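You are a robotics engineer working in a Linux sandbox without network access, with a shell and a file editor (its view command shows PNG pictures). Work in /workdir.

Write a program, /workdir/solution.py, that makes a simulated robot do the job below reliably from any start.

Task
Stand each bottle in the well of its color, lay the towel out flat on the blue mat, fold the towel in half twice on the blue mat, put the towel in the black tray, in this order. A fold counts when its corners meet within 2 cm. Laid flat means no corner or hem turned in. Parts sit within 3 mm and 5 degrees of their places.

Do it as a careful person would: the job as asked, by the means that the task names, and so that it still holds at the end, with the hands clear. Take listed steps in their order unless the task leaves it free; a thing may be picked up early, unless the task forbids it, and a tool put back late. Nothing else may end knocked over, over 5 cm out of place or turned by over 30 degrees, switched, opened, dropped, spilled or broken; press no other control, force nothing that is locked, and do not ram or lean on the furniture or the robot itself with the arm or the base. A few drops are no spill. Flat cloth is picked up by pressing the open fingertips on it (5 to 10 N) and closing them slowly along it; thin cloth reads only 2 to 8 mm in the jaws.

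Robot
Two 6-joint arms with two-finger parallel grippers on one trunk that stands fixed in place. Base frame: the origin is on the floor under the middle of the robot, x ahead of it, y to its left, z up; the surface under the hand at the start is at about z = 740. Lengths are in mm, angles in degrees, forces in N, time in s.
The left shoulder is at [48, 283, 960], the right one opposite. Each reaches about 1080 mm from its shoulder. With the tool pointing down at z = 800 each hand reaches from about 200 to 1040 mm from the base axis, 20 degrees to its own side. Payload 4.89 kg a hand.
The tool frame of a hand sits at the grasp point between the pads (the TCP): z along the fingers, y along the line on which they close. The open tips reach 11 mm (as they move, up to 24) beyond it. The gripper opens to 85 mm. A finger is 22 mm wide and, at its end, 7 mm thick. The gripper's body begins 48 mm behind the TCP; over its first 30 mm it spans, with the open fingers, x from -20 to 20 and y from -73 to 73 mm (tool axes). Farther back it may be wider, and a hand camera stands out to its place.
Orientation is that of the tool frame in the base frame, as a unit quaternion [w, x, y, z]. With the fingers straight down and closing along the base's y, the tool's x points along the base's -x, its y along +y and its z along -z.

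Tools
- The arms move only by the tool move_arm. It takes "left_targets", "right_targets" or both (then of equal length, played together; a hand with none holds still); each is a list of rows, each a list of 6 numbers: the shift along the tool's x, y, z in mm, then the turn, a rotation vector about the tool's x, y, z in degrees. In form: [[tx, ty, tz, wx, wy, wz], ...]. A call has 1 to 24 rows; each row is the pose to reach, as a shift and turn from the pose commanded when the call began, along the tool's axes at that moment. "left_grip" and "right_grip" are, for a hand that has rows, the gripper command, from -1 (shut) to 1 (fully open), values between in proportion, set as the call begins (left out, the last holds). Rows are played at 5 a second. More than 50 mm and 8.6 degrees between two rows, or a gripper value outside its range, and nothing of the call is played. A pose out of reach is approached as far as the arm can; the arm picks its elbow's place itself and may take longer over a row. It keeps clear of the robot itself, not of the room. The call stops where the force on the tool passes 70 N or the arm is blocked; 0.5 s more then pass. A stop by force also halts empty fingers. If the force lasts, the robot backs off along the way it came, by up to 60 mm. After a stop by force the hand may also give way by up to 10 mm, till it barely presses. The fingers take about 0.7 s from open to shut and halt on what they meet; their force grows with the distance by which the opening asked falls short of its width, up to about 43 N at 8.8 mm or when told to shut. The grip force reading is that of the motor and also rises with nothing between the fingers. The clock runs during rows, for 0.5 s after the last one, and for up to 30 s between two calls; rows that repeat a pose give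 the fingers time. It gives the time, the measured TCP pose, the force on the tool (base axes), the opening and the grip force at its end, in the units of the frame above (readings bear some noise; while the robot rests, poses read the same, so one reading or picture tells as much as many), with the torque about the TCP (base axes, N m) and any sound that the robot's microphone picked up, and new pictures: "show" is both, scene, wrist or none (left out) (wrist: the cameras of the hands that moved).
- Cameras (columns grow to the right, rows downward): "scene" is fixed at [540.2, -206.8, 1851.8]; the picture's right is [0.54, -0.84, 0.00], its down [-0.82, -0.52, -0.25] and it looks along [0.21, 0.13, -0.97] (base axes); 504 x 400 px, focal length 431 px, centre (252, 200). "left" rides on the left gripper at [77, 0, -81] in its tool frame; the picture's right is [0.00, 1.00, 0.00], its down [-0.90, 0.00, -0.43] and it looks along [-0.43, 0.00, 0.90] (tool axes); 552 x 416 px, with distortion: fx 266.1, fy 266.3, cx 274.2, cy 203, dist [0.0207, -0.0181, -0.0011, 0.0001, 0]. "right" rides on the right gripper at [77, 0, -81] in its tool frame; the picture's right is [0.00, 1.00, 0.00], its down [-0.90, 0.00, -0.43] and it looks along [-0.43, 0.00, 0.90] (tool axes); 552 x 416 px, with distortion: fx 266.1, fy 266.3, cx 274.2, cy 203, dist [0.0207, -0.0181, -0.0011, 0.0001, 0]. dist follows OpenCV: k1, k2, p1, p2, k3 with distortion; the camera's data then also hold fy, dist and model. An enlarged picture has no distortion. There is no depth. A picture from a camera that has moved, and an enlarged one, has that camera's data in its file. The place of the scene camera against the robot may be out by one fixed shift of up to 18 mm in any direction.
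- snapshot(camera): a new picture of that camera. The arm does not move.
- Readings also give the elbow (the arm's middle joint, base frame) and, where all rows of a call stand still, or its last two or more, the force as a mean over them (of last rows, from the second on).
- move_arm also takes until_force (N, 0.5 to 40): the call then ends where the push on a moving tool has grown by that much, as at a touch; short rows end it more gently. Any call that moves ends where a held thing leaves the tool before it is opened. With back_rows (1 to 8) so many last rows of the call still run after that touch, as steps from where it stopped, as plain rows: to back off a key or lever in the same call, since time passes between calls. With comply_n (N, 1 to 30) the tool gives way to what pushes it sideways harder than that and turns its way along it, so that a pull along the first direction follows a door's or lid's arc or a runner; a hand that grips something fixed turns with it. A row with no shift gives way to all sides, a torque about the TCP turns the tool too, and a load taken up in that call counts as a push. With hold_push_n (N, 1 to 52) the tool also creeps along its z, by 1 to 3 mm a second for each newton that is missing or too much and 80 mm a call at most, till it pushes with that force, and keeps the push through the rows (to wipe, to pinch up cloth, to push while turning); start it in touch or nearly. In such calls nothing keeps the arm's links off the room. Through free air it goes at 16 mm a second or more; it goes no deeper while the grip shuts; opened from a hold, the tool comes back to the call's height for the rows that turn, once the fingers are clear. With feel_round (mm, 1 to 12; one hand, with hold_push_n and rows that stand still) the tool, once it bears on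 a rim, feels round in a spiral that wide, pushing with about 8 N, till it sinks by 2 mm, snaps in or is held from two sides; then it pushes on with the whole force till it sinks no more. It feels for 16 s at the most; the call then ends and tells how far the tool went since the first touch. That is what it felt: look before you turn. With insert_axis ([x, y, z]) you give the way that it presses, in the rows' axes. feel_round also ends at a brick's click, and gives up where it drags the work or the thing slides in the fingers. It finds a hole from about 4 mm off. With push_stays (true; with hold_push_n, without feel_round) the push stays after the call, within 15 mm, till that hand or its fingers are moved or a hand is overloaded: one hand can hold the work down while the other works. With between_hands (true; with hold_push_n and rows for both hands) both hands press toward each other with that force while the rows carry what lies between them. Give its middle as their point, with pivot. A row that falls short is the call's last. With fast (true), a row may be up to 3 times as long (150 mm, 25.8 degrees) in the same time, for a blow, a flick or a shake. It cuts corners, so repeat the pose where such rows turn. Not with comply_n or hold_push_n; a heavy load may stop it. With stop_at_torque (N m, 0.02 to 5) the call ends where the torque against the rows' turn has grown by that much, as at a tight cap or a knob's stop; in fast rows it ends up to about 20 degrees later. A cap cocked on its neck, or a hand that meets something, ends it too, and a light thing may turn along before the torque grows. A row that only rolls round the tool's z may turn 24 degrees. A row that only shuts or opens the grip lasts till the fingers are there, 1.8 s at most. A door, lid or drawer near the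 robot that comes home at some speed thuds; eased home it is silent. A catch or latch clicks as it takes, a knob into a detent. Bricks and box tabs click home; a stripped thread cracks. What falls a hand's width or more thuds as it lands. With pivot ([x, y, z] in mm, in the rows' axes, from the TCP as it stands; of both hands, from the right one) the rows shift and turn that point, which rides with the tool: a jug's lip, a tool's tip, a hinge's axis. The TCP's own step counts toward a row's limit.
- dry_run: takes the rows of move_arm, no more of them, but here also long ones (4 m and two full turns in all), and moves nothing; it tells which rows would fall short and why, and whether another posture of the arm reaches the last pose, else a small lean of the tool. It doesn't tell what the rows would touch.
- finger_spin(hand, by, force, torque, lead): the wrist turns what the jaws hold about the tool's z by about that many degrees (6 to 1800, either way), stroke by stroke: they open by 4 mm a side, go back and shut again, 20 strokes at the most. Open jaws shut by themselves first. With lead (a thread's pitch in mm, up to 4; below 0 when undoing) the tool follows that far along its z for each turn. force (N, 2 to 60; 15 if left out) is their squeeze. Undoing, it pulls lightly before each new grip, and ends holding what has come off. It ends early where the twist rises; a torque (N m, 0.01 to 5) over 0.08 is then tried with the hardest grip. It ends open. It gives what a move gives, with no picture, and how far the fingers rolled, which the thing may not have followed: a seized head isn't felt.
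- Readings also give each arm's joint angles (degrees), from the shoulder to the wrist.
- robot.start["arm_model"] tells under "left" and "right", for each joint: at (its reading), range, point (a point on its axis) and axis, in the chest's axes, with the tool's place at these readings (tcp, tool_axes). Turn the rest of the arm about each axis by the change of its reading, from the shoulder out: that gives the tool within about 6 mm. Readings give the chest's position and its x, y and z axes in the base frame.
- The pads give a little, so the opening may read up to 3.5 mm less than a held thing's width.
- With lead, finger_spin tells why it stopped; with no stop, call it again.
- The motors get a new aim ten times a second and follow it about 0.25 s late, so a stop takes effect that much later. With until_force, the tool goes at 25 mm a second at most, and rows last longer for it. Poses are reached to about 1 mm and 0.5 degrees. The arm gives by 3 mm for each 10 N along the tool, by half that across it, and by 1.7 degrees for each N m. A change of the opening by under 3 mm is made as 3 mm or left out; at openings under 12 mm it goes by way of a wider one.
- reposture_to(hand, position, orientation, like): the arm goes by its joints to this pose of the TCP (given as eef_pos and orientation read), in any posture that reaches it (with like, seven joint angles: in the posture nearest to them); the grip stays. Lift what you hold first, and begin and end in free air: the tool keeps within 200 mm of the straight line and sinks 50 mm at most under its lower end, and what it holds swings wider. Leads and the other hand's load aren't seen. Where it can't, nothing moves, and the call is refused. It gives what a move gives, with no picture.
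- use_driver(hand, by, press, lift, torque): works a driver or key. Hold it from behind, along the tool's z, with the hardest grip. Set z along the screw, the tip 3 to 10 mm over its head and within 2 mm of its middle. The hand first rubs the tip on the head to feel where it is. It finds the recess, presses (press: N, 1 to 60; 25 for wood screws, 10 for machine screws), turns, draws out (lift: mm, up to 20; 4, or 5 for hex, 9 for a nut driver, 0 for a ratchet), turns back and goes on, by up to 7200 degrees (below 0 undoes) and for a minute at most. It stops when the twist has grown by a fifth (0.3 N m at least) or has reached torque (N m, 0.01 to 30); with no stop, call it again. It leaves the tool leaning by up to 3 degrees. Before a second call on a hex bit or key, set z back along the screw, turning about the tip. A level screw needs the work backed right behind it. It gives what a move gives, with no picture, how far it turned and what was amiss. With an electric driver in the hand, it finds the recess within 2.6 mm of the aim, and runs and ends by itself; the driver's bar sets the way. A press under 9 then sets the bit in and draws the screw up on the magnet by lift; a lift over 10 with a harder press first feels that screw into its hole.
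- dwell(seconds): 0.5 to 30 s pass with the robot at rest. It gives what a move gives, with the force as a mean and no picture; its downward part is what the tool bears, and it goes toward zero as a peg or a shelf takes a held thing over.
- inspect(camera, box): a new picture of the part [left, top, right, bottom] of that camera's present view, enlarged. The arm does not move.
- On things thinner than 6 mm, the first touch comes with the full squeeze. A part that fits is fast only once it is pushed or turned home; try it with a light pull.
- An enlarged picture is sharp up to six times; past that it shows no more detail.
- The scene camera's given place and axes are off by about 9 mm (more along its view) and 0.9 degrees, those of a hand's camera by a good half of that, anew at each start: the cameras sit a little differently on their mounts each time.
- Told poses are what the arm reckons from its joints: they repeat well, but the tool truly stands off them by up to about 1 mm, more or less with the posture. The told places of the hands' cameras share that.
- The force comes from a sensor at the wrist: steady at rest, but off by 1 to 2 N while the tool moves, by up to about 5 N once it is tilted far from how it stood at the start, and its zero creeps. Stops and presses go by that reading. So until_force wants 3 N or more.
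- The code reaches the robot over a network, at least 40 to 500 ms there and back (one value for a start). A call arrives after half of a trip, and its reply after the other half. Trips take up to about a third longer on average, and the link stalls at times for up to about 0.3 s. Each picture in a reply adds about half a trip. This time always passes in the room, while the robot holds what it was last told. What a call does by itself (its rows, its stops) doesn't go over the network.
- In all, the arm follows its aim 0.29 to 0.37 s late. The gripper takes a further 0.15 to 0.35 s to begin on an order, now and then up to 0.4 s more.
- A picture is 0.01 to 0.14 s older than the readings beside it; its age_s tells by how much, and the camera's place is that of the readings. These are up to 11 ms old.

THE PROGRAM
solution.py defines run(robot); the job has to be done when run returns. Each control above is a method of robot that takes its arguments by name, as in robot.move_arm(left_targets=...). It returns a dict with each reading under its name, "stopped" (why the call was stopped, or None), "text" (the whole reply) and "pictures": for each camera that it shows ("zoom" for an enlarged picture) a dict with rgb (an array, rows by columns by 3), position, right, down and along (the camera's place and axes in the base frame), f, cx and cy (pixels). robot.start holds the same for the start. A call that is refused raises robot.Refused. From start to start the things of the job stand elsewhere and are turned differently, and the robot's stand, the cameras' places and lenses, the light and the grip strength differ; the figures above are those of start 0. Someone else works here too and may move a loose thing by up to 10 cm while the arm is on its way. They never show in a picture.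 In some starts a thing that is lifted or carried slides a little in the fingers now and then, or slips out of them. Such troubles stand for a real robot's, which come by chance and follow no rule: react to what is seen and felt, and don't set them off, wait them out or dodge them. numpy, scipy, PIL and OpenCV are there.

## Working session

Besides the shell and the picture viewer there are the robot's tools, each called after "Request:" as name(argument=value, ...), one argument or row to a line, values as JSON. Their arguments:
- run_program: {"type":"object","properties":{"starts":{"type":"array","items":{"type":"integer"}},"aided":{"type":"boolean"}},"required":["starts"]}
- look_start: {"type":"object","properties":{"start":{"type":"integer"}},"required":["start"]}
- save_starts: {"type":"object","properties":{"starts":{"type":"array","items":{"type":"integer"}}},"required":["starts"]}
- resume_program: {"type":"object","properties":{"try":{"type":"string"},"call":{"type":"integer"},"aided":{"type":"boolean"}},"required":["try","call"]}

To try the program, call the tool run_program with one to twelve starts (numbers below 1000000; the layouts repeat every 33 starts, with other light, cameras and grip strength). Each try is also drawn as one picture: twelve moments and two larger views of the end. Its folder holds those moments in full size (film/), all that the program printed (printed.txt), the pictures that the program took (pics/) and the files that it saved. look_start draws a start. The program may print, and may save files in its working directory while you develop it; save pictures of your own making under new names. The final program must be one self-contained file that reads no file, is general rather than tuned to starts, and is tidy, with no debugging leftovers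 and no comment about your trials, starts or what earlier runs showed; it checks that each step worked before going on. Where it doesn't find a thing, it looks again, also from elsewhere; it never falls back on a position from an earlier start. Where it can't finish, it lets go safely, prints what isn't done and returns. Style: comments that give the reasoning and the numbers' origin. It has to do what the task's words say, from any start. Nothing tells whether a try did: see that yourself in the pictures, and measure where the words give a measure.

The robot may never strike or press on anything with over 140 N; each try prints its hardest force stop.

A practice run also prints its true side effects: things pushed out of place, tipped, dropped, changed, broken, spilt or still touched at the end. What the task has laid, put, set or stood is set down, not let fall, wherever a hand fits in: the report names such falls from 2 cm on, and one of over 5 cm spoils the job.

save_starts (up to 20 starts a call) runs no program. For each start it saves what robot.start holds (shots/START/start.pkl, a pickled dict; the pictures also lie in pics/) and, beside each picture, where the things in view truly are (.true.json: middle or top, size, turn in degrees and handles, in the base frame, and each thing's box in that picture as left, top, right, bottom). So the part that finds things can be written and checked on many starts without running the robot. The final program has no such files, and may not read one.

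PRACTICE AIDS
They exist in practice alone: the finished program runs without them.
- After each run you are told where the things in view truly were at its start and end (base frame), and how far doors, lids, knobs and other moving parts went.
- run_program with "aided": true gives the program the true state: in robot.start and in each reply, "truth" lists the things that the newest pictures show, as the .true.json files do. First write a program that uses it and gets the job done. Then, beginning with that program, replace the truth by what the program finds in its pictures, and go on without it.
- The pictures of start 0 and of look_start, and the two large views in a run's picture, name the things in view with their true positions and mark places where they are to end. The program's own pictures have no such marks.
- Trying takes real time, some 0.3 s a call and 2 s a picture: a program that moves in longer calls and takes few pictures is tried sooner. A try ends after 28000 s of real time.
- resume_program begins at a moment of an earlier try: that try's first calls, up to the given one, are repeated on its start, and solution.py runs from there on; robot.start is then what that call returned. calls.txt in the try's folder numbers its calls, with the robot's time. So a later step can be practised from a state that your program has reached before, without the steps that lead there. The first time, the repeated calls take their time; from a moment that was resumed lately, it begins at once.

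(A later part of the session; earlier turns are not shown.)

```bash
cd /workdir/dev; cat parts/00_head*.py parts/05_dev*.py parts/10_vision*.py parts/20_motion*.py
```

```text
import itertools
from typing import NamedTuple

import cv2
import numpy as np
from scipy.optimize import least_squares
from scipy.spatial.transform import Rotation
import time as _time, pickle as _pickle
_T0 = _time.time()
_NV = [0]
LOGFILE = "log.txt"
np.set_printoptions(precision=1, suppress=True, linewidth=220)


def log(*a):
    if LOGFILE is None:
        print(*a)
        return
    with open(LOGFILE, "a") as f:
        print(*a, file=f)


_CALLS = [0]


def log_state(b, aims, options):
    r = b.state
    extra = [l for l in r["text"].split("\n") if not l.startswith(("clock", "left", "right", "chest"))]
    log(f"  [#{_CALLS[0]} {r['clock']:.1f}s/{_time.time() - _T0:.0f}]",
        *[f"{h[0].upper()}{np.array(r[h + '_eef_pos'])} e{np.array(r[h + '_eef_pos']) - aims[h]} F{np.array(r[h + '_force'])} w{r[h + '_width']}"
          + (f" T{100 * np.array(r[h + '_ft_torque']) @ b.pose(h).axes} lev{np.degrees(b.pose(h).axes[2, 1]):.2f}" if "hold_push_n" in options else "") for h in aims],
        {k: (round(v, 2) if isinstance(v, float) else v) for k, v in options.items()} or "", extra or "")


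class DevStop(BaseException):
    pass


LIMIT = [1e9]


def keep_view(view, picture, b):
    _NV[0] += 1
    view.number = _NV[0]
    if _time.time() - _T0 > LIMIT[0]:
        raise DevStop()
    log(f"  view {_NV[0]} {view.camera}")
    with open(f"v{_NV[0]:03d}.pkl", "wb") as f:
        _pickle.dump(dict(camera=view.camera, picture=picture, fix=b.fixes[view.camera], gain=view.gain,
                          state={**{k: v for k, v in b.state.items() if k != "pictures"}, "truth": _TRUTH[0]}), f)


def truth(b, name):
    for t in _TRUTH[0] or []:
        if name in t["name"]:
            return t.get("own_corners") or (t.get("centre") or t.get("top"), t.get("yaw"), t.get("tilt"))
    return ''


_TRUTH = [None]


class Spy:
    def __init__(self, robot):
        self._r, self.start, self.Refused = robot, robot.start, robot.Refused

    def __getattr__(self, name):
        def call(**k):
            _CALLS[0] += 1
            r = getattr(self._r, name)(**k)
            if r.get("truth"):
                _TRUTH[0] = r["truth"]
            return r
        return call


def tlog(note, *more):
    for t in _TRUTH[0] or []:
        if t["name"] == "towel":
            c = np.array(t["own_corners"])
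            d = np.linalg.norm(c[:, None] - c[None], axis=2)
            return log(f"T #{_CALLS[0]} {note}", c.astype(int).tolist(), t["lies_open"], t["top_z"], "d01 %.0f d23 %.0f d03 %.0f d12 %.0f max %.0f" % (d[0, 1], d[2, 3], d[0, 3], d[1, 2], d.max()), *more)
    log(f"T #{_CALLS[0]} {note} no truth", *more)


def peek(body, note):
    if _TRUTH[0] is not None:
        body.robot.snapshot(camera="scene")
        tlog(note)


def dump_bench(bench):
    _pickle.dump(dict(fixes=bench.body.fixes, poses=bench.poses, near_edge=bench.near_edge, bottles={c: tuple(b) for c, b in bench.bottles.items()},
                      arm_model=bench.body.robot.start["arm_model"]), open("bench.pkl", "wb"))


MAX_STEPS = [14]


def STEP_HOOK(job):
    MAX_STEPS[0] -= 1
    if MAX_STEPS[0] < 0:
        raise DevStop()
# ---------------------------------------------------------------- geometry

UP = np.array([0.0, 0.0, 1.0])
TABLE_Z = 740.0     # given with the task; every contact is still made by feel
MAT_Z = 742.0       # the mat is 2 mm thick
CADDY_Z = 776.0     # the caddy is a block 36 mm high


def unit(v):
    v = np.asarray(v, float)
    return v / np.maximum(np.linalg.norm(v, axis=-1, keepdims=True), 1e-9)


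def dist(a, b):
    return float(np.linalg.norm(np.subtract(a, b)))


def polar(degrees):
    a = np.radians(degrees)
    return np.stack([np.cos(a), np.sin(a)], -1)


def heading(v):
    return float(np.degrees(np.arctan2(v[1], v[0])))


def wrap(degrees, period=360.0):
    return (degrees + period / 2) % period - period / 2


def left_of(v):
    v = np.asarray(v, float)
    return np.stack([-v[..., 1], v[..., 0]], -1)


def at_height(xy, z):
    xy = np.asarray(xy, float)[..., :2]
    return np.concatenate([xy, np.broadcast_to(z, xy.shape[:-1])[..., None]], -1)


def turned(xy, degrees):
    """Points of the plane turned about the origin (both arguments broadcast)."""
    d = polar(degrees)
    xy = np.asarray(xy, float)
    return xy[..., :1] * d + xy[..., 1:2] * left_of(d)


def placed(xy, pose):
    """Points given in the frame of a thing that lies at pose (x, y, turn)."""
    return np.asarray(pose[:2]) + turned(xy, pose[2])


def local(xy, pose):
    return turned(np.asarray(xy, float)[..., :2] - np.asarray(pose[:2]), -pose[2])


def rotation(rotvec_degrees):
    return Rotation.from_rotvec(rotvec_degrees, degrees=True).as_matrix()


def rotvec(matrix):
    return Rotation.from_matrix(matrix).as_rotvec(degrees=True)


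def grid(*axes):
    """All combinations of the given values, one to a row."""
    return np.stack(np.meshgrid(*axes, indexing="ij"), -1).reshape(-1, len(axes))


def around(reach, step):
    n = int(round(reach / step))
    return np.arange(-n, n + 1) * float(step)


# ---------------------------------------------------------------- pictures

UNSEEN, OTHER, TABLE, MAT, DARK, WHITE, RED, ORANGE, YELLOW, GREEN, BLUE, PURPLE = range(12)
COLOR_NAMES = {WHITE: "white", YELLOW: "yellow", ORANGE: "orange", RED: "red",
               PURPLE: "purple", BLUE: "blue", GREEN: "green"}

# Hue (degrees), saturation and value of each class, measured in pictures that were
# balanced so that the green table reads TABLE_RGB. Later rows overrule earlier ones.
TABLE_RGB = np.array([96.0, 132.0, 96.0])
COLOR_RANGES = [
    (WHITE, (0, 360), (0.00, 0.24), (0.38, 9)),
    (TABLE, (88, 165), (0.17, 0.47), (0.20, 9)),
    (MAT, (195, 240), (0.32, 0.66), (0.20, 9)),
    (RED, (340, 360), (0.52, 1), (0.22, 9)),
    (RED, (0, 11), (0.52, 1), (0.22, 9)),
    (ORANGE, (11, 37), (0.62, 1), (0.38, 9)),
    (YELLOW, (39, 78), (0.55, 1), (0.33, 9)),
    (ORANGE, (11, 42), (0.50, 1), (0.66, 9)),     # overexposed
    (YELLOW, (48, 85), (0.44, 1), (0.66, 9)),     # overexposed
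    (GREEN, (95, 165), (0.47, 1), (0.18, 9)),
    (BLUE, (212, 248), (0.66, 1), (0.20, 9)),
    (PURPLE, (252, 305), (0.40, 1), (0.18, 9)),
    (DARK, (0, 360), (0.00, 0.40), (0.00, 0.30)),
    (DARK, (0, 360), (0.00, 1), (0.00, 0.16)),
]


class View:
    """A picture and its camera. `fix` is the measured error of the camera's mount: a shift
    (mm) and a turn (degrees) in the camera's own axes."""

    def __init__(self, camera, picture, fix, last_gain=None):
        self.camera = camera
        self.told_position = np.array(picture["position"], float)
        told = np.array([picture["right"], picture["down"], picture["along"]], float).T
        self.told_axes = Rotation.from_matrix(told).as_matrix()
        self.focal = np.array([picture["f"], picture.get("fy", picture["f"])], float)
        self.centre = np.array([picture["cx"], picture["cy"]], float) - 0.5
        self.lens = np.array(picture.get("dist", np.zeros(5)), float)
        self.set_fix(fix)
        rgb = np.ascontiguousarray(picture["rgb"][..., :3], np.uint8)
        self.gain = self._balance(rgb, last_gain)
        self.rgb = (rgb * self.gain).astype(np.float32)
        self.hsv = cv2.cvtColor(cv2.GaussianBlur(self.rgb, (0, 0), 0.8) / 255, cv2.COLOR_RGB2HSV)
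        self.labels = np.full(rgb.shape[:2], OTHER, np.uint8)
        for label, *ranges in COLOR_RANGES:
            low, high = np.array(ranges, float).T
            self.labels[cv2.inRange(self.hsv, low, high) > 0] = label

    @staticmethod
    def _balance(rgb, last_gain):
        """Gains that undo the light and the camera's cast; the last ones if too little table shows."""
        green = cv2.inRange(cv2.cvtColor(rgb, cv2.COLOR_RGB2HSV), (38, 40, 40), (88, 120, 255)) > 0
        if green.mean() > 0.1:
            return TABLE_RGB / np.median(rgb[green], 0)
        return np.ones(3) if last_gain is None else last_gain

    def set_fix(self, fix):
        self.position = self.told_position + self.told_axes @ fix[:3]
        self.axes = self.told_axes @ rotation(fix[3:])

    def project(self, points):
        d = (np.asarray(points, float) - self.position) @ self.axes
        n = np.clip(d[..., :2] / np.maximum(d[..., 2:], 1e-3), -1.8, 1.8)
        if self.lens.any():
            k1, k2, p1, p2, k3 = self.lens
            x, y = n[..., 0], n[..., 1]
            r2 = np.minimum(x * x + y * y, 2.2)     # the polynomial only holds within the picture
            radial = 1 + r2 * (k1 + r2 * (k2 + r2 * k3))
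            n = np.stack([x * radial + 2 * p1 * x * y + p2 * (r2 + 2 * x * x),
                          y * radial + p1 * (r2 + 2 * y * y) + 2 * p2 * x * y], -1)
        return n * self.focal + self.centre

    def own_rays(self, points):
        """Directions to the points in the camera's axes: what the pixels say, whatever the fix."""
        return (np.asarray(points, float) - self.position) @ self.axes

    def on_plane(self, own_rays, z):
        rays = own_rays @ self.axes.T
        return self.position + rays * ((z - self.position[2]) / rays[..., 2])[..., None]

    def label_at(self, points):
        u, v = np.moveaxis(np.rint(self.project(points)).astype(int), -1, 0)
        rows, columns = self.labels.shape
        inside = (u >= 0) & (u < columns) & (v >= 0) & (v < rows)
        return np.where(inside, self.labels[v.clip(0, rows - 1), u.clip(0, columns - 1)], UNSEEN)

    def color_at(self, points):
        """Colors at a two-dimensional array of points."""
        pixels = self.project(points).astype(np.float32)
        return cv2.remap(self.rgb, pixels[..., 0], pixels[..., 1], cv2.INTER_LINEAR,
                         borderMode=cv2.BORDER_REPLICATE)

    def pixel_size(self, point):
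        return dist(point, self.position) / self.focal[0]

    def find_edges(self, points, normals, inner, reach):
        """Looks along each normal, `reach` mm to both sides, for the step from the class `inner`
        to something else. Returns the steps' offsets (mm) and which of them are clear."""
        steps = np.linspace(-reach, reach, 41)
        line = points[:, None] + normals[:, None] * steps[:, None]
        colors = self.color_at(line)
        start, change = colors[:, :4].mean(1), colors[:, -4:].mean(1) - colors[:, :4].mean(1)
        contrast = np.linalg.norm(change, axis=1)
        share = np.einsum("nkc,nc->nk", colors - start[:, None], change) / np.maximum(contrast, 1)[:, None] ** 2
        # The area under a sharpened step gives its place to a fraction of a pixel.
        offsets = reach * (1 - 2 * np.clip(2.5 * share - 0.75, 0, 1).mean(1))
        first, last = self.label_at(line[:, 2]), self.label_at(line[:, -3])
        clear = (first == inner) & (last != UNSEEN) & (last != inner) & (contrast > 15)
        return offsets, clear & (np.abs(offsets) < 0.75 * reach), last


# ---------------------------------------------------------------- flat things: mat, caddy, tray

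class Pattern:
    """A flat thing as seen from above: spots of known color to search by, and edges (point,
    outward normal, class inside, class outside or UNSEEN for any) to measure by."""

    def __init__(self, z, period, spots, edges):
        self.z, self.period = z, period
        self.spots, self.spot_labels = (np.array(column) for column in zip(*spots))
        self.edges, self.normals, self.inner, self.outer = (np.array(column) for column in zip(*edges))

    def scores(self, view, poses):
        points = poses[:, None, :2] + turned(self.spots, poses[:, 2:3])
        return (view.label_at(at_height(points, self.z)) == self.spot_labels).mean(1)

    def search(self, view, centres, turns):
        """The best pose, coarse to fine, and the share of the spots that agree with it."""
        poses = np.array([[*c, t] for c in centres for t in turns])
        scores = np.concatenate([self.scores(view, part) for part in np.array_split(poses, len(poses) // 4000 + 1)])
        found = []
        for pose in poses[np.argsort(-scores)[:10]]:
            for reach in (12.0, 4.0):
                near = pose + grid(*[around(reach, reach / 3)] * 3)
                scores = self.scores(view, near)
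                pose = near[scores >= scores.max() - 1e-9].mean(0)
            found.append((pose, scores.max()))
        return max(found, key=lambda f: f[1])

    def misfit(self, view, pose, sighting):
        """Distances (mm) of the edge points in a sighting from the edges at this pose."""
        index, rays = sighting
        seen = local(view.on_plane(rays, self.z), pose)
        return ((seen - self.edges[index]) * self.normals[index]).sum(1)

    def measure(self, view, pose):
        """Refines a pose by the edges. Returns it with the sighting of the edge points."""
        size = view.pixel_size(at_height(pose, self.z))
        for reach in (max(8.0, 5 * size), max(4.0, 4 * size), max(3.0, 3.5 * size)):
            points = at_height(placed(self.edges, pose), self.z)
            normals = at_height(turned(self.normals, pose[2]), 0.0)
            offsets, clear, beyond = view.find_edges(points, normals, self.inner, reach)
            index = np.flatnonzero(clear & ((self.outer == UNSEEN) | (beyond == self.outer)))
            sighting = index, view.own_rays((points + normals * offsets[:, None])[index])
            if len(index) < 12:
                break
            start = pose    # a slight pull to the start keeps a thing put where few edges show
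            pose = least_squares(lambda p: np.r_[self.misfit(view, p, sighting), 0.02 * (p - start)],
                                 start, loss="soft_l1", f_scale=size / 2).x
        return pose, sighting


def rectangle_pattern(z, size, label, corner):
    """A plain rectangle on the table whose corners are rounded over `corner` mm."""
    half = np.array(size) / 2
    spots = [(p, label) for p in grid(*[np.linspace(-0.6, 0.6, 3)] * 2) * half]
    edges = []
    for normal in polar([0, 90, 180, 270]):
        out, length = abs(normal @ half), abs(left_of(normal) @ half) - corner
        for s in np.linspace(-length, length, 6):
            point = normal * out + left_of(normal) * s
            spots += [(point - normal * 11, label), (point + normal * 11, TABLE)]
        for s in np.linspace(-length, length, 30):
            edges.append((normal * out + left_of(normal) * s, normal, label, TABLE))
    return Pattern(z, 180, spots, edges)


# The color wheel, measured in pictures: six sectors in this order anticlockwise, out to a
# radius of 77 mm, round a white disc of 30 mm; the wells are 35 mm wide.
SECTORS = (ORANGE, RED, PURPLE, BLUE, GREEN, YELLOW)
WHEEL_RADIUS, DISC_RADIUS, RING_RADIUS = 77.0, 30.0, 55.0
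CADDY_SIZE = np.array([170.0, 156.0])
WELL_FLOOR_Z = 748.0    # by feel: the wells are 28 mm deep
WELLS = {WHITE: np.zeros(2), **{color: RING_RADIUS * polar(60 * k) for k, color in enumerate(SECTORS)}}


def wheel_pattern():
    spots, edges = [], []
    for k, color in enumerate(SECTORS):
        for side in (-1, 1):
            spots.append((24 * polar(60 * k + 15 * side), WHITE))
            spots += [(r * polar(60 * k + a * side), color) for r, a in ((38, 21), (52, 24), (68, 24), (71, 16))]
        for a in 60 * k + np.arange(-25, 26, 5):
            edges.append((DISC_RADIUS * polar(a), polar(a), WHITE, color))
            if abs(a - 60 * k) > 5:     # in the middle of a sector the well comes too near the rim
                edges.append((WHEEL_RADIUS * polar(a), polar(a), color, UNSEEN))
        for r in np.arange(36, 73, 3):
            edges.append((r * polar(60 * k + 30), polar(60 * k + 120), color, SECTORS[(k + 1) % 6]))
    return Pattern(CADDY_Z, 360, spots, edges)


MAT_SIZE, TRAY_SIZE = (380.0, 450.0), (194.0, 244.0)    # measured, mm
TRAY_FLOOR_Z, TRAY_RIM_Z = 744.0, 764.0
PATTERNS = {"mat": rectangle_pattern(MAT_Z, MAT_SIZE, MAT, 15),
            # A slanted view shows the tray's near wall too: its outline fits best at half height.
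            "tray": rectangle_pattern((TABLE_Z + TRAY_RIM_Z) / 2, np.add(TRAY_SIZE, 7), DARK, 30),
            "caddy": wheel_pattern()}

# How far a camera's mount may be off, from the robot's data sheet (mm and degrees per axis).
MOUNT_ERROR = {"left": np.repeat([4.0, 0.5], 3), "right": np.repeat([4.0, 0.5], 3),
               "scene": np.repeat([15.0, 1.0], 3)}


def fit_cameras(sightings, poses):
    """Finds the cameras' fixes and the things' poses that make all sightings (view, name of
    the thing, edge points) agree. Returns both, and each sighting's median misfit in pixels."""
    cameras, names = list(MOUNT_ERROR), list(poses)
    spread = np.concatenate([MOUNT_ERROR[camera] for camera in cameras])

    def split(x):
        return (dict(zip(cameras, x[:len(spread)].reshape(-1, 6))),
                dict(zip(names, x[len(spread):].reshape(-1, 3))))

    def misfits(x):
        fixes, where = split(x)
        parts = []
        for view, name, sighting in sightings:
            view.set_fix(fixes[view.camera])
            pattern = PATTERNS[name]
            size = view.pixel_size(at_height(where[name], pattern.z))
            parts.append(pattern.misfit(view, where[name], sighting) / size)
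        return parts

    def residuals(x):
        return np.concatenate(misfits(x) + [x[:len(spread)] / spread])

    x = np.concatenate([np.zeros(len(spread))] + [poses[name] for name in names])
    x = least_squares(residuals, x).x
    x = least_squares(residuals, x, loss="soft_l1", f_scale=0.5).x
    return (*split(x), [np.median(np.abs(part)) if len(part) else 0.0 for part in misfits(x)])
# ---------------------------------------------------------------- arms

HANDS = ("left", "right")
SIDE = {"left": 1.0, "right": -1.0}
FINGERS_DOWN = np.diag([-1.0, 1.0, -1.0])
CAMERA_IN_TOOL = np.array([77.0, 0.0, -81.0])
OPEN = 85.0
FINGER_HALF = 11.0


class Pose(NamedTuple):
    point: np.ndarray
    axes: np.ndarray

    def shifted(self, by):
        return Pose(self.point + by, self.axes)

    def raised_to(self, z):
        return Pose(at_height(self.point, z), self.axes)

    def backed(self, by):
        return self.shifted(-by * self.axes[:, 2])

    @property
    def tip(self):
        """Where the fingers end when they are shut."""
        return self.point + tip_reach(0) * self.axes[:, 2]


def tip_reach(width):
    """How far the fingers end beyond the TCP at this opening, found by touching the mat."""
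    return float(np.interp(width, [0, 30, 45, 60, OPEN], [25, 24, 22.5, 19.4, 11]))


def tool_axes(yaw, tilt=0.0, toward=None):
    """Fingers down with the camera on the side opposite to the heading `yaw`, then leaned so
    that the tips point `tilt` degrees toward the heading `toward` (by default `yaw`)."""
    axis = at_height(-left_of(polar(yaw if toward is None else toward)), 0.0)
    return rotation(axis * tilt) @ rotation(UP * yaw) @ FINGERS_DOWN


def turn_between(a, b):
    """Rotation vector (degrees) of the shortest turn from direction a to direction b."""
    axis = np.cross(a, b)
    return unit(axis) * np.degrees(np.arctan2(np.linalg.norm(axis), np.dot(a, b)))


class Arm:
    """Reach of one arm in its working posture (elbow up), from the robot's own arm model."""

    def __init__(self, hand, start):
        model = start["arm_model"][hand]
        joints, axes = np.array(model["point"], float), np.array(model["axis"], float)
        self.base = np.array(start["chest position"], float) + joints[0]
        self.sideways = (joints[5] - joints[0]) @ axes[1]       # of the wrist from the arm's plane
        self.stretch = sum(np.linalg.norm(np.cross(joints[b] - joints[a], axes[1])) for a, b in ((1, 3), (3, 4)))
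        self.wrist = abs((joints[6] - joints[5]) @ axes[5])
        self.hand = abs((model["tcp"] - joints[5]) @ axes[6])

    def posture(self, pose):
        """Heading of the arm's plane, length of the stretched part, and the last two joints."""
        z = pose.axes[:, 2]
        centre = pose.point - self.hand * z - self.base
        radius = max(np.hypot(*centre[:2]), abs(self.sideways) + 1)
        plane = heading(centre) - np.degrees(np.arcsin(self.sideways / radius))
        across = at_height(left_of(polar(plane)), 0.0)
        link = unit(np.cross(z, across))
        length = np.linalg.norm(centre - across * self.sideways - link * self.wrist)
        roll = np.degrees(np.arctan2(pose.axes[:, 1] @ link, -pose.axes[:, 0] @ link))
        return plane, length, np.degrees(np.arccos(z @ across)), roll

    def reaches(self, pose, spare=12.0):
        """With `spare` mm left in the elbow, clear of the wrist's dead points and the roll's stops."""
        _, length, bend, roll = self.posture(pose)
        return 260 < length < self.stretch - spare and 22 < bend < 158 and abs(roll) < 165

    def nearest(self, pose):
        """The pose, drawn in toward the shoulder as far as it takes to reach it."""
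        inward = at_height(unit((self.base - pose.point)[:2]), 0.0)
        return pose.shifted(inward * max(0.0, 1.1 * (self.posture(pose)[1] - self.stretch + 25)))

    def leaning(self, tip, yaw):
        """The pose with the shut fingers' tips at this point, leaned away from the shoulder as little
        as it takes to reach it: 45 degrees add 140 mm at the table and 220 mm high above it."""
        for tilt in range(0, 65, 5):
            axes = tool_axes(yaw, tilt, heading(tip - self.base))
            pose = Pose(tip - tip_reach(0) * axes[:, 2], axes)
            if self.posture(pose)[1] < self.stretch - 25:
                break
        return self.nearest(pose)

    def coordinates(self, pose):
        """Point, lean and yaw. The yaw is counted so that a straight blend of two such
        vectors never takes the roll joint across its stop."""
        lean = turn_between(-UP, pose.axes[:, 2])
        yaw = heading(-(rotation(-lean) @ pose.axes)[:, 0])
        plane, _, _, roll = self.posture(pose)
        near = plane - roll
        return np.r_[pose.point, lean, near + wrap(yaw - near)]

    @staticmethod
    def pose(coordinates):
        return Pose(coordinates[:3], rotation(coordinates[3:6]) @ tool_axes(coordinates[6]))


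class Body:
    """The robot: moves in the base frame, and pictures with the cameras' measured fixes."""

    def __init__(self, robot):
        self.robot = robot
        self.state = robot.start
        self.arms = {hand: Arm(hand, robot.start) for hand in HANDS}
        self.fixes = {camera: np.zeros(6) for camera in MOUNT_ERROR}
        self.gains = {}

    def pose(self, hand):
        w, x, y, z = self.state[hand + "_orientation"]
        return Pose(np.array(self.state[hand + "_eef_pos"], float), Rotation.from_quat([x, y, z, w]).as_matrix())

    def width(self, hand):
        return self.state[hand + "_width"]

    def force(self, hand):
        return np.array(self.state[hand + "_force"], float)

    def _rows(self, paths, step, turn):
        """Cuts the paths (lists of poses, equally long) into rows of at most `step` mm and `turn` degrees."""
        knots = {hand: np.array([self.arms[hand].coordinates(p) for p in [self.pose(hand), *path]])
                 for hand, path in paths.items()}
        counts = 1
        for k in knots.values():
            change = np.diff(k, axis=0)
            angle = np.linalg.norm(change[:, 3:6], axis=1) + np.abs(change[:, 6])
            need = np.maximum(np.linalg.norm(change[:, :3], axis=1) / step, angle / turn)
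            counts = np.maximum(counts, np.ceil(need - 1e-6).astype(int))
        times = np.concatenate([i + np.arange(1, n + 1) / n for i, n in enumerate(counts)])
        if len(times) > 2:      # ease into the end, so that the arm does not swing past it
            times = np.r_[times[:-1], times[-1] - 0.3 * (times[-1] - times[-2]), times[-1]]
        return {hand: [Arm.pose(np.array([np.interp(t, np.arange(len(k)), c) for c in k.T])) for t in times]
                for hand, k in knots.items()}

    def move(self, paths, step=45.0, turn=8.0, rest=0, widths=None, show=None, **options):
        """Moves each hand to its pose, or through its list of poses, and waits `rest` rows.
        Returns why the robot stopped early, or None."""
        paths = {hand: [path] if isinstance(path, Pose) else list(path) for hand, path in paths.items()}
        rows = {hand: r + r[-1:] * rest for hand, r in self._rows(paths, step, turn).items()}
        for hand, width in (widths or {}).items():
            options[hand + "_grip"] = float(np.clip(2 * width / OPEN - 1, -1, 1))
        origin = {hand: self.pose(hand) for hand in rows}
        total = len(next(iter(rows.values())))
        for first in range(0, total, 24):
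            call = dict(options)
            for hand, (point, axes) in origin.items():
                part = rows[hand][first:first + 24]
                call[hand + "_targets"] = [[*map(float, (p.point - point) @ axes), *map(float, rotvec(axes.T @ p.axes))]
                                           for p in part]
                origin[hand] = part[-1]
            if show and first + 24 >= total:
                call["show"] = show
            self.state = self.robot.move_arm(**call)
            log_state(self, {h: r[-1].point for h, r in rows.items()}, options)  #DEV
            if self.state["stopped"]:
                return self.state["stopped"]
            if "hold_push_n" not in options and any(dist(self.pose(h).point, origin[h].point) > 12 for h in rows):
                return "out of reach"
        return None

    def stay(self, hands, rows=1, **options):
        """Rows that stand still: to open or shut the fingers, or to press."""
        return self.move({hand: self.pose(hand) for hand in hands}, rest=rows - 1, **options)

    def settle(self, hand, pose, within=0.7):
        """Makes up for the millimetre or so by which a move falls beside its aim."""
        for _ in range(2):
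            if dist(self.pose(hand).point, pose.point) > within:
                self.move({hand: pose}, rest=1)

    def view(self, camera):
        """The picture that came with the last move, or else a new one."""
        picture = (self.state.get("pictures") or {}).get(camera)
        if picture is None:
            picture = self.robot.snapshot(camera=camera)["pictures"][camera]
        return self._view(camera, picture)

    def _view(self, camera, picture):
        view = View(camera, picture, self.fixes[camera], self.gains.get(camera))
        self.gains[camera] = view.gain
        keep_view(view, picture, self)  #DEV
        return view

    def close_up(self, whole, points):
        """An enlarged picture of the part of the view `whole` in which these points lie."""
        pixels = whole.project(points).reshape(-1, 2)
        size = np.array(whole.labels.shape[::-1], float)
        half = size / 2 * np.clip((np.ptp(pixels, axis=0) / size).max(), 1 / 6, 1)
        middle = np.clip((pixels.min(0) + pixels.max(0)) / 2, half, size - half)
        box = [int(round(c)) for c in (*(middle - half), *(middle + half))]
        return self._view(whole.camera, self.robot.inspect(camera=whole.camera, box=box)["pictures"]["zoom"])


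def hand_points(width):
    """Points on the outside of a hand (tool frame): fingers, their links, body and camera."""
    parts = [grid([-11, 0, 11], side * (width / 2 + np.array([0, thick])), [z])
             for side in (-1, 1) for z, thick in ((22, 7), (10, 9), (-2, 11), (-14, 14))]
    parts += [grid([-15, 0, 15], side * (width / 2 + np.linspace(0, thick, 4)), [z])
              for side in (-1, 1) for z, thick in ((-24, 20), (-36, 28))]
    parts.append(grid([-20, 0, 20], np.linspace(-68, 68, 12), [-48, -63, -78]))
    parts.append(grid(np.linspace(-38, 38, 7), np.linspace(-38, 38, 7), [-80, -110, -140]))
    parts.append(CAMERA_IN_TOOL + grid([-24, -12, 0, 12, 24], [-24, -12, 0, 12, 24], [-30, -10, 10]))
    return np.concatenate(parts).astype(float)
```

```bash
cd /workdir/dev; cat parts/30_*.py parts/35_*.py parts/40_*.py
```

```text
# ---------------------------------------------------------------- finding bottles

# A bottle's radius at heights above its bottom, measured in pictures: body, shoulder, cap, nozzle.
BOTTLE_RADIUS, BOTTLE_HEIGHT = 17.0, 112.0
BOTTLE_PROFILE = ((0, 68, 80, 92, 95, 112), (17, 17, 11, 11, 5, 2.5))


class Bottle(NamedTuple):
    color: int
    foot: np.ndarray    # middle of its bottom
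    axis: np.ndarray

    @property
    def upright(self):
        return self.axis[2] > 0.9

    def point(self, height):
        return self.foot + self.axis * height

    def distance(self, points):
        """Roughly how far points are outside the bottle."""
        height = (points - self.foot) @ self.axis
        inside = np.clip(height, 0, BOTTLE_HEIGHT)
        radial = np.linalg.norm(points - self.point(height[..., None]), axis=-1) - np.interp(inside, *BOTTLE_PROFILE)
        return np.where(height == inside, radial, np.hypot(np.maximum(radial, 0), height - inside))


def facing(view, feet, axes):
    """Unit vectors across the bottles: toward the camera, and sideways."""
    toward = view.position - feet
    toward = unit(toward - axes * (toward * axes).sum(-1, keepdims=True))
    return toward, np.cross(axes, toward)


def bottle_scores(view, color, feet, axes, sunk=False):
    """How well a bottle at each place explains the picture, from 0 to 1. Of one that is `sunk`
    in a well only the top counts, as the rest is hidden and its own color lies all round it."""
    toward, side = facing(view, feet, axes)

    def labels(spots):      # height, radius, angle from the side that faces the camera
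        h, r, (c, s) = spots[:, 0:1], spots[:, 1:2], polar(spots[:, 2]).T[..., None]
        return view.label_at(feet[:, None] + h * axes[:, None] + r * (c * toward[:, None] + s * side[:, None]))

    body = labels(np.r_[grid([60] if sunk else [8, 25, 42, 60], [16], [-40, 0, 40]), grid([71], [15], [-45, 0, 45])]) == color
    cap = labels(np.r_[grid([87], [10], [-40, 0, 40]), grid([93, 104], [0], [0])]) == WHITE
    if sunk:
        return body.mean(1) * cap.mean(1)
    beside = labels(np.r_[grid([10, 35, 60], [24], [-90, 90]), grid([-9], [21], [-25, 25])]) != color
    beside_cap = labels(grid([108], [15], [-90, 90])) != WHITE
    return body.mean(1) * (0.4 + 0.6 * cap.mean(1)) * (0.3 + 0.6 * beside.mean(1) + 0.1 * beside_cap.mean(1))


def bottle_edges(view, bottle):
    """Outline of a bottle for this camera: points, outward normals, tangents and classes inside."""
    toward, side = facing(view, bottle.foot, bottle.axis)
    offset = view.position - bottle.foot
    graze = np.degrees(np.arccos(min(BOTTLE_RADIUS / max(offset @ toward, 1), 1)))
    flanks = grid(np.arange(6, 64, 4), [BOTTLE_RADIUS], [-graze, graze])
    bottom = grid([0.5], [16.3], np.arange(-60, 61, 8))
    collar = grid([80.5], [11], np.arange(-60, 61, 12))
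    crown = grid([92], [11], [105, 115, 125, 135, -105, -115, -125, -135])
    spots = np.r_[flanks, bottom, collar, crown]
    c, s = polar(spots[:, 2]).T[..., None]
    radial = c * toward + s * side
    points = bottle.point(spots[:, 0:1]) + spots[:, 1:2] * radial
    tangents = np.cross(bottle.axis, radial)
    tangents[:len(flanks)] = bottle.axis
    # The normals are set square to the line of sight, so that a millimetre is one on the picture too.
    normals = unit(np.cross(tangents, points - view.position))
    normals *= np.sign((normals * radial).sum(1, keepdims=True))
    inner = np.repeat([bottle.color, WHITE], [len(flanks) + len(bottom), len(collar) + len(crown)])
    return points, normals, inner


def fit_bottle(view, bottle, shifts, turn_axis=None, pivot=None):
    """Moves the bottle along the directions `shifts`, and turns it about `turn_axis` through
    `pivot`, till its outline fits. Returns it with the share of the outline that was found."""
    size = view.pixel_size(bottle.point(50))
    for reach in np.maximum([7, 5, 3.5, 3], 4 * size):
        points, normals, inner = bottle_edges(view, bottle)
        offsets, clear, _ = view.find_edges(points, normals, inner, reach)
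        if clear.sum() < 10:
            return bottle, 0.0
        motions = [np.broadcast_to(shift, points.shape) for shift in shifts]
        if turn_axis is not None:
            motions.append(np.cross(turn_axis, points - pivot) * np.radians(1))
        effect = np.stack([(motion * normals).sum(1) for motion in motions], 1)[clear]
        step = least_squares(lambda x: np.r_[effect @ x - offsets[clear], 0.1 * x], np.zeros(len(motions)),
                             loss="soft_l1", f_scale=size / 2).x
        foot, axis = bottle.foot, bottle.axis
        if turn_axis is not None:
            turn = rotation(turn_axis * step[-1])
            foot, axis = pivot + turn @ (foot - pivot), turn @ axis
        bottle = Bottle(bottle.color, foot + step[:len(shifts)] @ np.array(shifts), axis)
    return bottle, float((clear & (np.abs(offsets) < 1.5)).mean())


def find_bottle(view, color, places, lying=False):
    """The bottle of this color, standing or lying at one of these points of the surface, and its score."""
    if lying:
        middles = places + UP * BOTTLE_RADIUS
        middles = middles[view.label_at(middles) == color]
        middles = middles[::len(middles) // 600 + 1]
        directions = at_height(polar(np.arange(0, 360, 10)), 0.0)
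        axes = np.tile(directions, (len(middles), 1))
        feet = np.repeat(middles, len(directions), axis=0) - axes * 34
    else:
        feet = places[np.isin(view.label_at(places + UP * 20), (color, WHITE))]
        axes = np.broadcast_to(UP, feet.shape)
    if not len(feet):
        return None, 0.0
    scores = bottle_scores(view, color, feet, axes)
    best = scores.argmax()
    bottle = Bottle(color, feet[best], axes[best])
    turn = (UP, bottle.point(34)) if lying else ()
    bottle, outline = fit_bottle(view, bottle, np.eye(3)[:2], *turn)
    score = max(scores[best], bottle_scores(view, color, bottle.foot[None], bottle.axis[None])[0])
    return bottle, score * min(1.0, 0.6 + outline)
# ---------------------------------------------------------------- seeing the towel

TOWEL_SIZE = np.array([296.0, 396.0])   # measured lying flat; the stripes run the long way
LAYER = 1.2                             # thickness of the cloth, by feel
STRIPE_INSET = 13.0                     # of the outer stripes from the long hems; the next is 45 mm on


def is_cloth(rgb):
    """The towel's ground is beige. Its red is 1.06 of its green, the mat's and the table's 0.7:
    the limit lies half way, so that it marks a blurred edge in its middle."""
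    red, green, blue = np.moveaxis(rgb, -1, 0)
    return (red > 0.92 * green) & (red > 1.04 * blue + 2) & (red > 48) & (red < 1.25 * green) & (red < 1.6 * blue)


def disc(diameter):
    n = 2 * int(diameter / 2) + 1
    return cv2.getStructuringElement(cv2.MORPH_ELLIPSE, (n, n))


def cross(a, b):
    return (left_of(a) * b).sum(-1)


class Corner(NamedTuple):
    point: np.ndarray
    inward: np.ndarray      # halves its angle
    hem: np.ndarray         # along the side that has a stripe beside it: the long hem
    angle: float
    score: float            # 1 if it looks like one of the towel's own corners, 0 if not at all


class Outline:
    """The towel as one view shows it from above, on a grid of millimetres from `low` to `high`.
    `allowed` tells where it can lie: the floor, the caddy and the card are beige too."""

    def __init__(self, view, low, high, allowed, z=MAT_Z + 2 * LAYER):
        self.view, self.low, self.z = view, np.floor(low), z
        xy = np.stack(np.meshgrid(*[np.arange(a, b) for a, b in zip(self.low, high)]), -1)
        colors = view.color_at(at_height(xy, z))
        usable = allowed(xy) & (view.label_at(at_height(xy, z)) != UNSEEN)
        self.beige = is_cloth(colors) & usable
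        # The stripes are as blue as the mat and 6 mm wide: closing the gaps takes them in.
        filled = cv2.morphologyEx(self.beige.astype(np.uint8), cv2.MORPH_OPEN, disc(3))
        filled = cv2.morphologyEx(filled, cv2.MORPH_CLOSE, disc(15))
        count, parts = cv2.connectedComponents(filled)
        stripes = np.bincount(parts[colors[..., 2] > 1.15 * colors[..., 0]], minlength=count)
        stripes[0] = 0
        self.points, self.corners, self.area = np.zeros((0, 2)), [], 0.0
        if stripes.max() > 150:
            contour = max(cv2.findContours((parts == stripes.argmax()).astype(np.uint8), cv2.RETR_EXTERNAL,
                                           cv2.CHAIN_APPROX_NONE)[0], key=len)
            self._trace(contour[:, 0].astype(float) + self.low)

    def _trace(self, points):
        """Spaces the outline's points evenly, anticlockwise, and finds its corners."""
        points = sum(np.roll(points, k, 0) for k in range(-2, 3)) / 5
        signed = cross(points, np.roll(points, -1, 0)).sum() / 2
        points = points if signed > 0 else points[::-1]
        lengths = np.r_[0, np.cumsum(np.linalg.norm(np.diff(points, axis=0), axis=1))]
        points = np.stack([np.interp(np.arange(lengths[-1]), lengths, c) for c in points.T], 1)
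        self.normals = -left_of(unit(np.roll(points, -4, 0) - np.roll(points, 4, 0)))
        self.points, self.area = points + 0.5 * self.normals, abs(signed) + len(points) / 2
        self.centre = (points.min(0) + points.max(0)) / 2
        ahead, behind = unit(np.roll(points, -24, 0) - points), unit(np.roll(points, 24, 0) - points)
        angles = np.degrees(np.arctan2(cross(ahead, behind), (ahead * behind).sum(1))) % 360
        sharpest = np.min([np.roll(angles, k) for k in range(-22, 23)], 0)
        self.corners = [self._corner(i) for i in np.flatnonzero((angles == sharpest) & (angles < 140))]

    def _corner(self, index):
        tip = self.points[index]
        sides = [self.points.take(index + way * np.arange(5, 36), 0, mode="wrap") for way in (1, -1)]
        a, b = (unit(side[-12:].mean(0) - side[:12].mean(0)) for side in sides)
        angle = np.degrees(np.arctan2(cross(a, b), a @ b)) % 360
        if not 30 < angle < 150:
            return Corner(tip, unit(sides[0][-1] + sides[1][-1] - 2 * tip), a, angle, 0.0)
        meeting = sides[0].mean(0) + a * cross(sides[1].mean(0) - sides[0].mean(0), b) / cross(a, b)
        blunt = dist(meeting, tip)
        score, hem, _ = max((self._striped(meeting, a, b), a, 0), (self._striped(meeting, b, a), b, 1), key=lambda s: s[0])
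        score *= np.interp(abs(angle - 90), [15, 45], [1, 0.3]) * np.interp(blunt, [5, 14], [1, 0.3])
        return Corner(meeting if blunt < 6 else tip, unit(a + b), hem, angle, float(score))

    def _striped(self, corner, hem, other):
        """How well the cloth shows a stripe at its proper distance from this side of a corner."""
        inward = left_of(hem) * np.sign(cross(hem, other))

        def beige(insets):
            spots = grid(np.arange(7, 42, 2), insets)
            start = corner + other * (spots[:, 1:] / abs(cross(hem, other)))
            u, v = np.rint(start + hem * spots[:, :1] - self.low).astype(int).T
            return self.beige[v.clip(0, len(self.beige) - 1), u.clip(0, self.beige.shape[1] - 1)].mean()

        return max(beige([inset - 7]) * (1 - beige([inset])) * beige([inset + 9, inset + 18])
                   for inset in STRIPE_INSET + around(3, 1))

    def __bool__(self):
        return bool(self.area > 2500)

    def open_share(self):
        """Share of the outline that borders on the bare table or mat, and not on something in the way."""
        labels = [self.view.label_at(at_height(self.points + self.normals * out, self.z)) for out in (5, 12)]
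        return float(np.isin(labels, (TABLE, MAT)).any(0).mean())

    def extreme(self, direction):
        return self.points[np.argmax(self.points @ direction)]

    def corner_near(self, point, within):
        near = [corner for corner in self.corners if dist(corner.point, point) < within]
        return min(near, key=lambda corner: dist(corner.point, point) - 15 * corner.score, default=None)

    def covers(self, point):
        return cv2.pointPolygonTest(self.points.astype(np.float32), tuple(map(float, point[:2])), True)

    def box(self):
        """The smallest rectangle round it: pose (x, y, turn within 45 degrees) and size."""
        turn = wrap(cv2.minAreaRect(self.points.astype(np.float32))[2], 90)
        points = turned(self.points, -turn)
        return np.r_[turned((points.min(0) + points.max(0)) / 2, turn), turn], np.ptp(points, axis=0)

    def four_corners(self):
        """Near right, far right, far left, near left; those that are blunt score nothing."""
        found = []
        for outward in polar(self.box()[0][2] + np.array([-135, -45, 45, 135])):
            tip = self.extreme(outward)
            found.append(self.corner_near(tip, 12) or Corner(tip, -outward, left_of(outward), 180.0, 0.0))
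        return found

    def side_at(self, point, outward, half_length=10.0):
        """Where the outline crosses the line through `point` in the direction `outward`."""
        offsets = self.points - point
        near = (np.abs(cross(outward, offsets)) < half_length) & (self.normals @ outward > 0.3)
        return point + outward * np.median(offsets[near] @ outward) if near.any() else None


def strip_of(view, middle, outward, along, across, z):
    """Colors of a straight strip of the table: one row for each offset in `along` the edge
    through `middle`, one column for each offset in `across` it, outward."""
    xy = middle + along[:, None, None] * left_of(outward) + across[None, :, None] * outward
    return view.color_at(at_height(xy, z))


def hem_offset(view, middle, outward, half_length, reach=25.0, z=MAT_Z + LAYER):
    """How far outward of `middle` the cloth ends, or None if no straight edge shows there."""
    along, across = around(half_length, 1.0), around(reach, 0.25)
    cloth = is_cloth(strip_of(view, middle, outward, along, across, z))
    share = cloth.mean(0)
    if share[:8].mean() < 0.6 or share[-8:].mean() > 0.2:
        return None
    return float(across[np.flatnonzero(share > 0.5 * share[:8].mean())[-1]])


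def ledge(view, hem, outward, half_length, reach=24.0):
    """Width of the bare strip between a hem and the edge of a layer that lies on it, or 0. Seen
    from outside, that edge shows as a step from its dark side to its lit top."""
    across = -np.arange(1.0, reach, 0.25)
    colors = strip_of(view, hem, outward, around(half_length, 1.0), across, MAT_Z + 2 * LAYER)
    light = cv2.GaussianBlur(np.log(colors[..., 0] + 10), (0, 0), 1.5)
    steps = np.median(light[:, 6:] - light[:, :-6], axis=0)
    log("ledge", np.round(steps[6:].max(), 3), -across[9 + steps[6:].argmax()], np.round(np.sort(steps[6:])[-12], 3))  #DEV
    return float(-across[9 + steps[6:].argmax()]) if steps[6:].max() > 0.12 else 0.0
# ---------------------------------------------------------------- the work place

class GiveUp(Exception):
    """A step cannot be finished; the text says why."""


class Bench:
    """Where the mat, the caddy, the tray and the bottles are, and moves that keep clear of them."""

    TRAVEL_Z = 955.0    # a carried bottle then passes 25 mm over the tips of the others

    def __init__(self, body):
        self.body = body
        self.poses = {}
        self.bottles = {}
        self.near_edge = None

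    # ---- getting about

    def route(self, hand, goal, height):
        """Up to `height`, across, and down to the goal."""
        arm, here = self.body.arms[hand], self.body.pose(hand)
        return [arm.nearest(here.raised_to(max(here.point[2], height))) if here.point[2] < height - 1 else here,
                arm.nearest(goal.raised_to(height)) if goal.point[2] < height - 1 else goal, goal]

    def travel(self, goals, height=TRAVEL_Z, **options):
        return self.body.move({hand: self.route(hand, goal, height) for hand, goal in goals.items()}, **options)

    @staticmethod
    def rest_pose(hand):
        """Beside the trunk, where the arm hides nothing of the table from the scene camera."""
        return Pose(np.array([470.0, 520.0 * SIDE[hand], 1000.0]), tool_axes(0))

    def park(self, hands=HANDS, **options):
        away = {hand: self.rest_pose(hand) for hand in hands
                if dist(self.body.pose(hand).point, self.rest_pose(hand).point) > 20}
        if away:
            self.travel(away, **options)

    def look_from(self, spots, **options):
        """Pictures from the hands' cameras, the fingers pointing down at (x, y, z, yaw)."""
        goals = {hand: self.body.arms[hand].nearest(Pose(np.array(spot[:3], float), tool_axes(spot[3])))
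                 for hand, spot in spots.items()}
        self.travel(goals, height=900.0, rest=2, show="wrist", widths=dict.fromkeys(spots, OPEN), **options)
        return {hand: self.body.view(hand) for hand in spots}

    def inside(self, name, size, points, margin=0.0):
        return (np.abs(local(points, self.poses[name])) < np.array(size) / 2 + margin).all(-1)

    def surface_z(self, points):
        """Height of what a thing would lie on."""
        z = np.where(self.inside("mat", MAT_SIZE, points), MAT_Z, TABLE_Z)
        return np.where(self.inside("tray", TRAY_SIZE, points), TRAY_FLOOR_Z, z)

    def clearance(self, points, skip=None):
        """Least distance of the points from the bottles (but one), the caddy and the far side,
        where the instruction card leans back from about 30 mm behind the mat."""
        gaps = [bottle.distance(points).min() for color, bottle in self.bottles.items() if color != skip]
        beyond = np.c_[np.abs(local(points, self.poses["caddy"])) - CADDY_SIZE / 2, points[:, 2] - CADDY_Z]
        gaps.append(beyond.max(1).min())
        far = self.poses["mat"][0] + MAT_SIZE[0] / 2 + 30
        gaps.append((far + 0.25 * (points[:, 2] - TABLE_Z) - points[:, 0]).min())
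        return min(gaps)

    # ---- the mat, the caddy and the tray

    def search(self, name, view, reach=None):
        """Finds a flat thing in a view, anywhere or near its last place: pose, score and sighting."""
        pattern = PATTERNS[name]
        step, turn = {"mat": (15, 6), "tray": (15, 10), "caddy": (12, 20)}[name]
        if reach is None:
            centres = grid(np.arange(600, 1040, step), np.arange(-750, 750, step))
            turns = np.arange(-90, pattern.period - 90, turn)
        else:
            centres = self.poses[name][:2] + grid(*[around(reach, step / 2)] * 2)
            turns = self.poses[name][2] + around(reach / 4, turn / 2) * (name != "mat")
        pose, score = pattern.search(view, centres, np.unique(turns))
        pose, sighting = pattern.measure(view, pose)
        return pose, score, sighting

    def find(self, name):
        """Looks for a flat thing with the scene camera and then from the hands, till it is found."""
        for hand, y in ((None, 0), ("right", -380), ("right", -80), ("left", 250), (None, 0)):
            if hand is None:
                self.park(rest=2, show="scene")
                view = self.body.view("scene")
            else:
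                self.park([other for other in HANDS if other != hand])
                view = self.look_from({hand: (780, y, 1080, 0)})[hand]
            pose, score, sighting = self.search(name, view)
            log("find", name, pose, score)  #DEV
            if score > 0.55:
                self.poses[name] = pose
                return view, name, sighting
        raise GiveUp(f"the {name} was not found")

    def survey(self):
        """Finds everything, and measures how the cameras sit: the wells leave a bottle about
        1 mm of play, while the cameras' given places are some 5 mm off. Seen from several
        sides and heights, the caddy and the mat only stay put with the right correction."""
        sightings = [self.find("mat"), self.find("caddy")]
        tray_view = self.find("tray")[0]
        (mat_x, mat_y, _), (caddy_x, caddy_y, _) = self.poses["mat"], self.poses["caddy"]
        overhead = []
        for left, right in (((1080, 0), (1020, 0)), ((1000, -80), (910, -80)),
                            ((930, 10), (910, 0)), ((1000, 90), (910, 80))):
            views = self.look_from({"left": (mat_x - 60, max(mat_y + 110, caddy_y + 400), *left),
                                    "right": (caddy_x, caddy_y, *right)})
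            overhead += views.values()
            for hand, name in (("left", "mat"), ("right", "caddy"), ("right", "mat")):
                _, score, sighting = self.search(name, views[hand], reach=45)
                if score > 0.35 and len(sighting[0]) > 25:
                    sightings.append((views[hand], name, sighting))
        self.calibrate(sightings)
        for view in overhead + [tray_view]:
            view.set_fix(self.body.fixes[view.camera])
        self.poses["tray"] = self.search("tray", tray_view, reach=60)[0]
        self.find_near_edge(sightings[0][0])
        self.find_bottles(COLOR_NAMES, overhead)

    def find_near_edge(self, view):
        """The x at which the table ends toward the robot; the mat's edge if that does not show."""
        mat_x, mat_y, _ = self.poses["mat"]
        xs = mat_x - MAT_SIZE[0] / 2 - np.arange(0, 150, 2.0)
        points = at_height(grid(xs, mat_y + around(400, 20)), TABLE_Z)
        share = (view.label_at(points) == TABLE).reshape(len(xs), -1).mean(1)
        self.near_edge = xs[share >= 0.7 * share.max()].min()
        log("near edge", self.near_edge - mat_x)  #DEV

    def calibrate(self, sightings):
        """Fits the cameras' fixes. A sighting that fits badly (of a thing that was moved in
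        between, say) is left out and the fit repeated."""
        poses = {name: self.poses[name] for name in ("mat", "caddy")}
        while True:
            fixes, found, misfits = fit_cameras(sightings, poses)
            log("calibrate", fixes, found, np.array(misfits) * 10)  #DEV
            if max(misfits) < 1.0 or len(sightings) <= 6:
                break
            sightings.pop(int(np.argmax(misfits)))
        self.body.fixes = fixes
        self.poses.update(found)

    def check_caddy(self, view):
        """Measures the caddy anew in a near view. False if it does not show there."""
        pattern = PATTERNS["caddy"]
        pose, sighting = pattern.measure(view, self.poses["caddy"])
        if pattern.scores(view, pose[None])[0] < 0.4:
            pose, score, sighting = self.search("caddy", view, reach=120)
            if score < 0.4:
                return False
        log("caddy", pose, len(sighting[0]), pattern.scores(view, pose[None])[0], truth(self.body, "caddy"))  #DEV
        if len(sighting[0]) >= 40:
            self.move_caddy(pose)
        return True

    def move_caddy(self, pose):
        """Notes the caddy's new place; the bottles that stand in it go along."""
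        for color, bottle in self.bottles.items():
            if self.in_well(bottle):
                self.bottles[color] = bottle._replace(foot=at_height(placed(WELLS[color], pose), bottle.foot[2]))
        self.poses["caddy"] = pose

    # ---- the bottles

    def well(self, color):
        return at_height(placed(WELLS[color], self.poses["caddy"]), WELL_FLOOR_Z)

    def in_well(self, bottle):
        return bottle.upright and dist(bottle.foot, self.well(bottle.color)) < 6

    def free_places(self, centre=None, reach=130):
        """Points of the table's top, outside the caddy, where a bottle could be."""
        if centre is None:
            xy = grid(np.arange(560, self.poses["mat"][0] + 260, 5), np.arange(-780, 780, 5))
        else:
            xy = centre[:2] + grid(*[around(reach, 4)] * 2)
        xy = xy[~self.inside("caddy", CADDY_SIZE, xy, 8)]
        return at_height(xy, self.surface_z(xy))

    def find_bottles(self, colors, views):
        """Finds bottles anywhere on the table. In one slanted view a standing bottle looks much
        like a lying one, so each candidate is judged by the three views that show it best."""
        places = self.free_places()
        for color in colors:
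            found = [find_bottle(view, color, places, lying) for view in views for lying in (False, True)]
            best, best_score = None, 0.5
            for bottle, own_score in found:
                if own_score > 0.5:
                    scores = sorted(bottle_scores(view, color, bottle.foot[None], bottle.axis[None])[0] for view in views)
                    score = 0.9 * np.mean(scores[-3:]) + 0.1 * own_score
                    if score > best_score:
                        best, best_score = bottle, score
            log("bottle", COLOR_NAMES[color], best, best_score)  #DEV
            self.bottles.pop(color, None)
            if best is not None:
                self.bottles[color] = best

    def recount_bottles(self):
        """Looks over the whole table for the bottles that are not in their wells."""
        colors = [c for c in COLOR_NAMES if c not in self.bottles or not self.in_well(self.bottles[c])]
        mat_x, mat_y, _ = self.poses["mat"]
        self.park(rest=2, show="scene")
        whole = self.body.view("scene")
        views = [self.body.close_up(whole, at_height(grid([560, 1080], [mat_y - 500, mat_y + 350]), TABLE_Z))]
        for shift in (0, 1):
            views += self.look_from({"left": (mat_x - 110 + 90 * shift, mat_y + 240 - 100 * shift, 1060, -30 * shift),
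                                     "right": (mat_x - 20 - 90 * shift, mat_y - 200 - 100 * shift, 1060, 30 - 30 * shift)}).values()
        self.find_bottles(colors, views)
        self.park(["left"])
```

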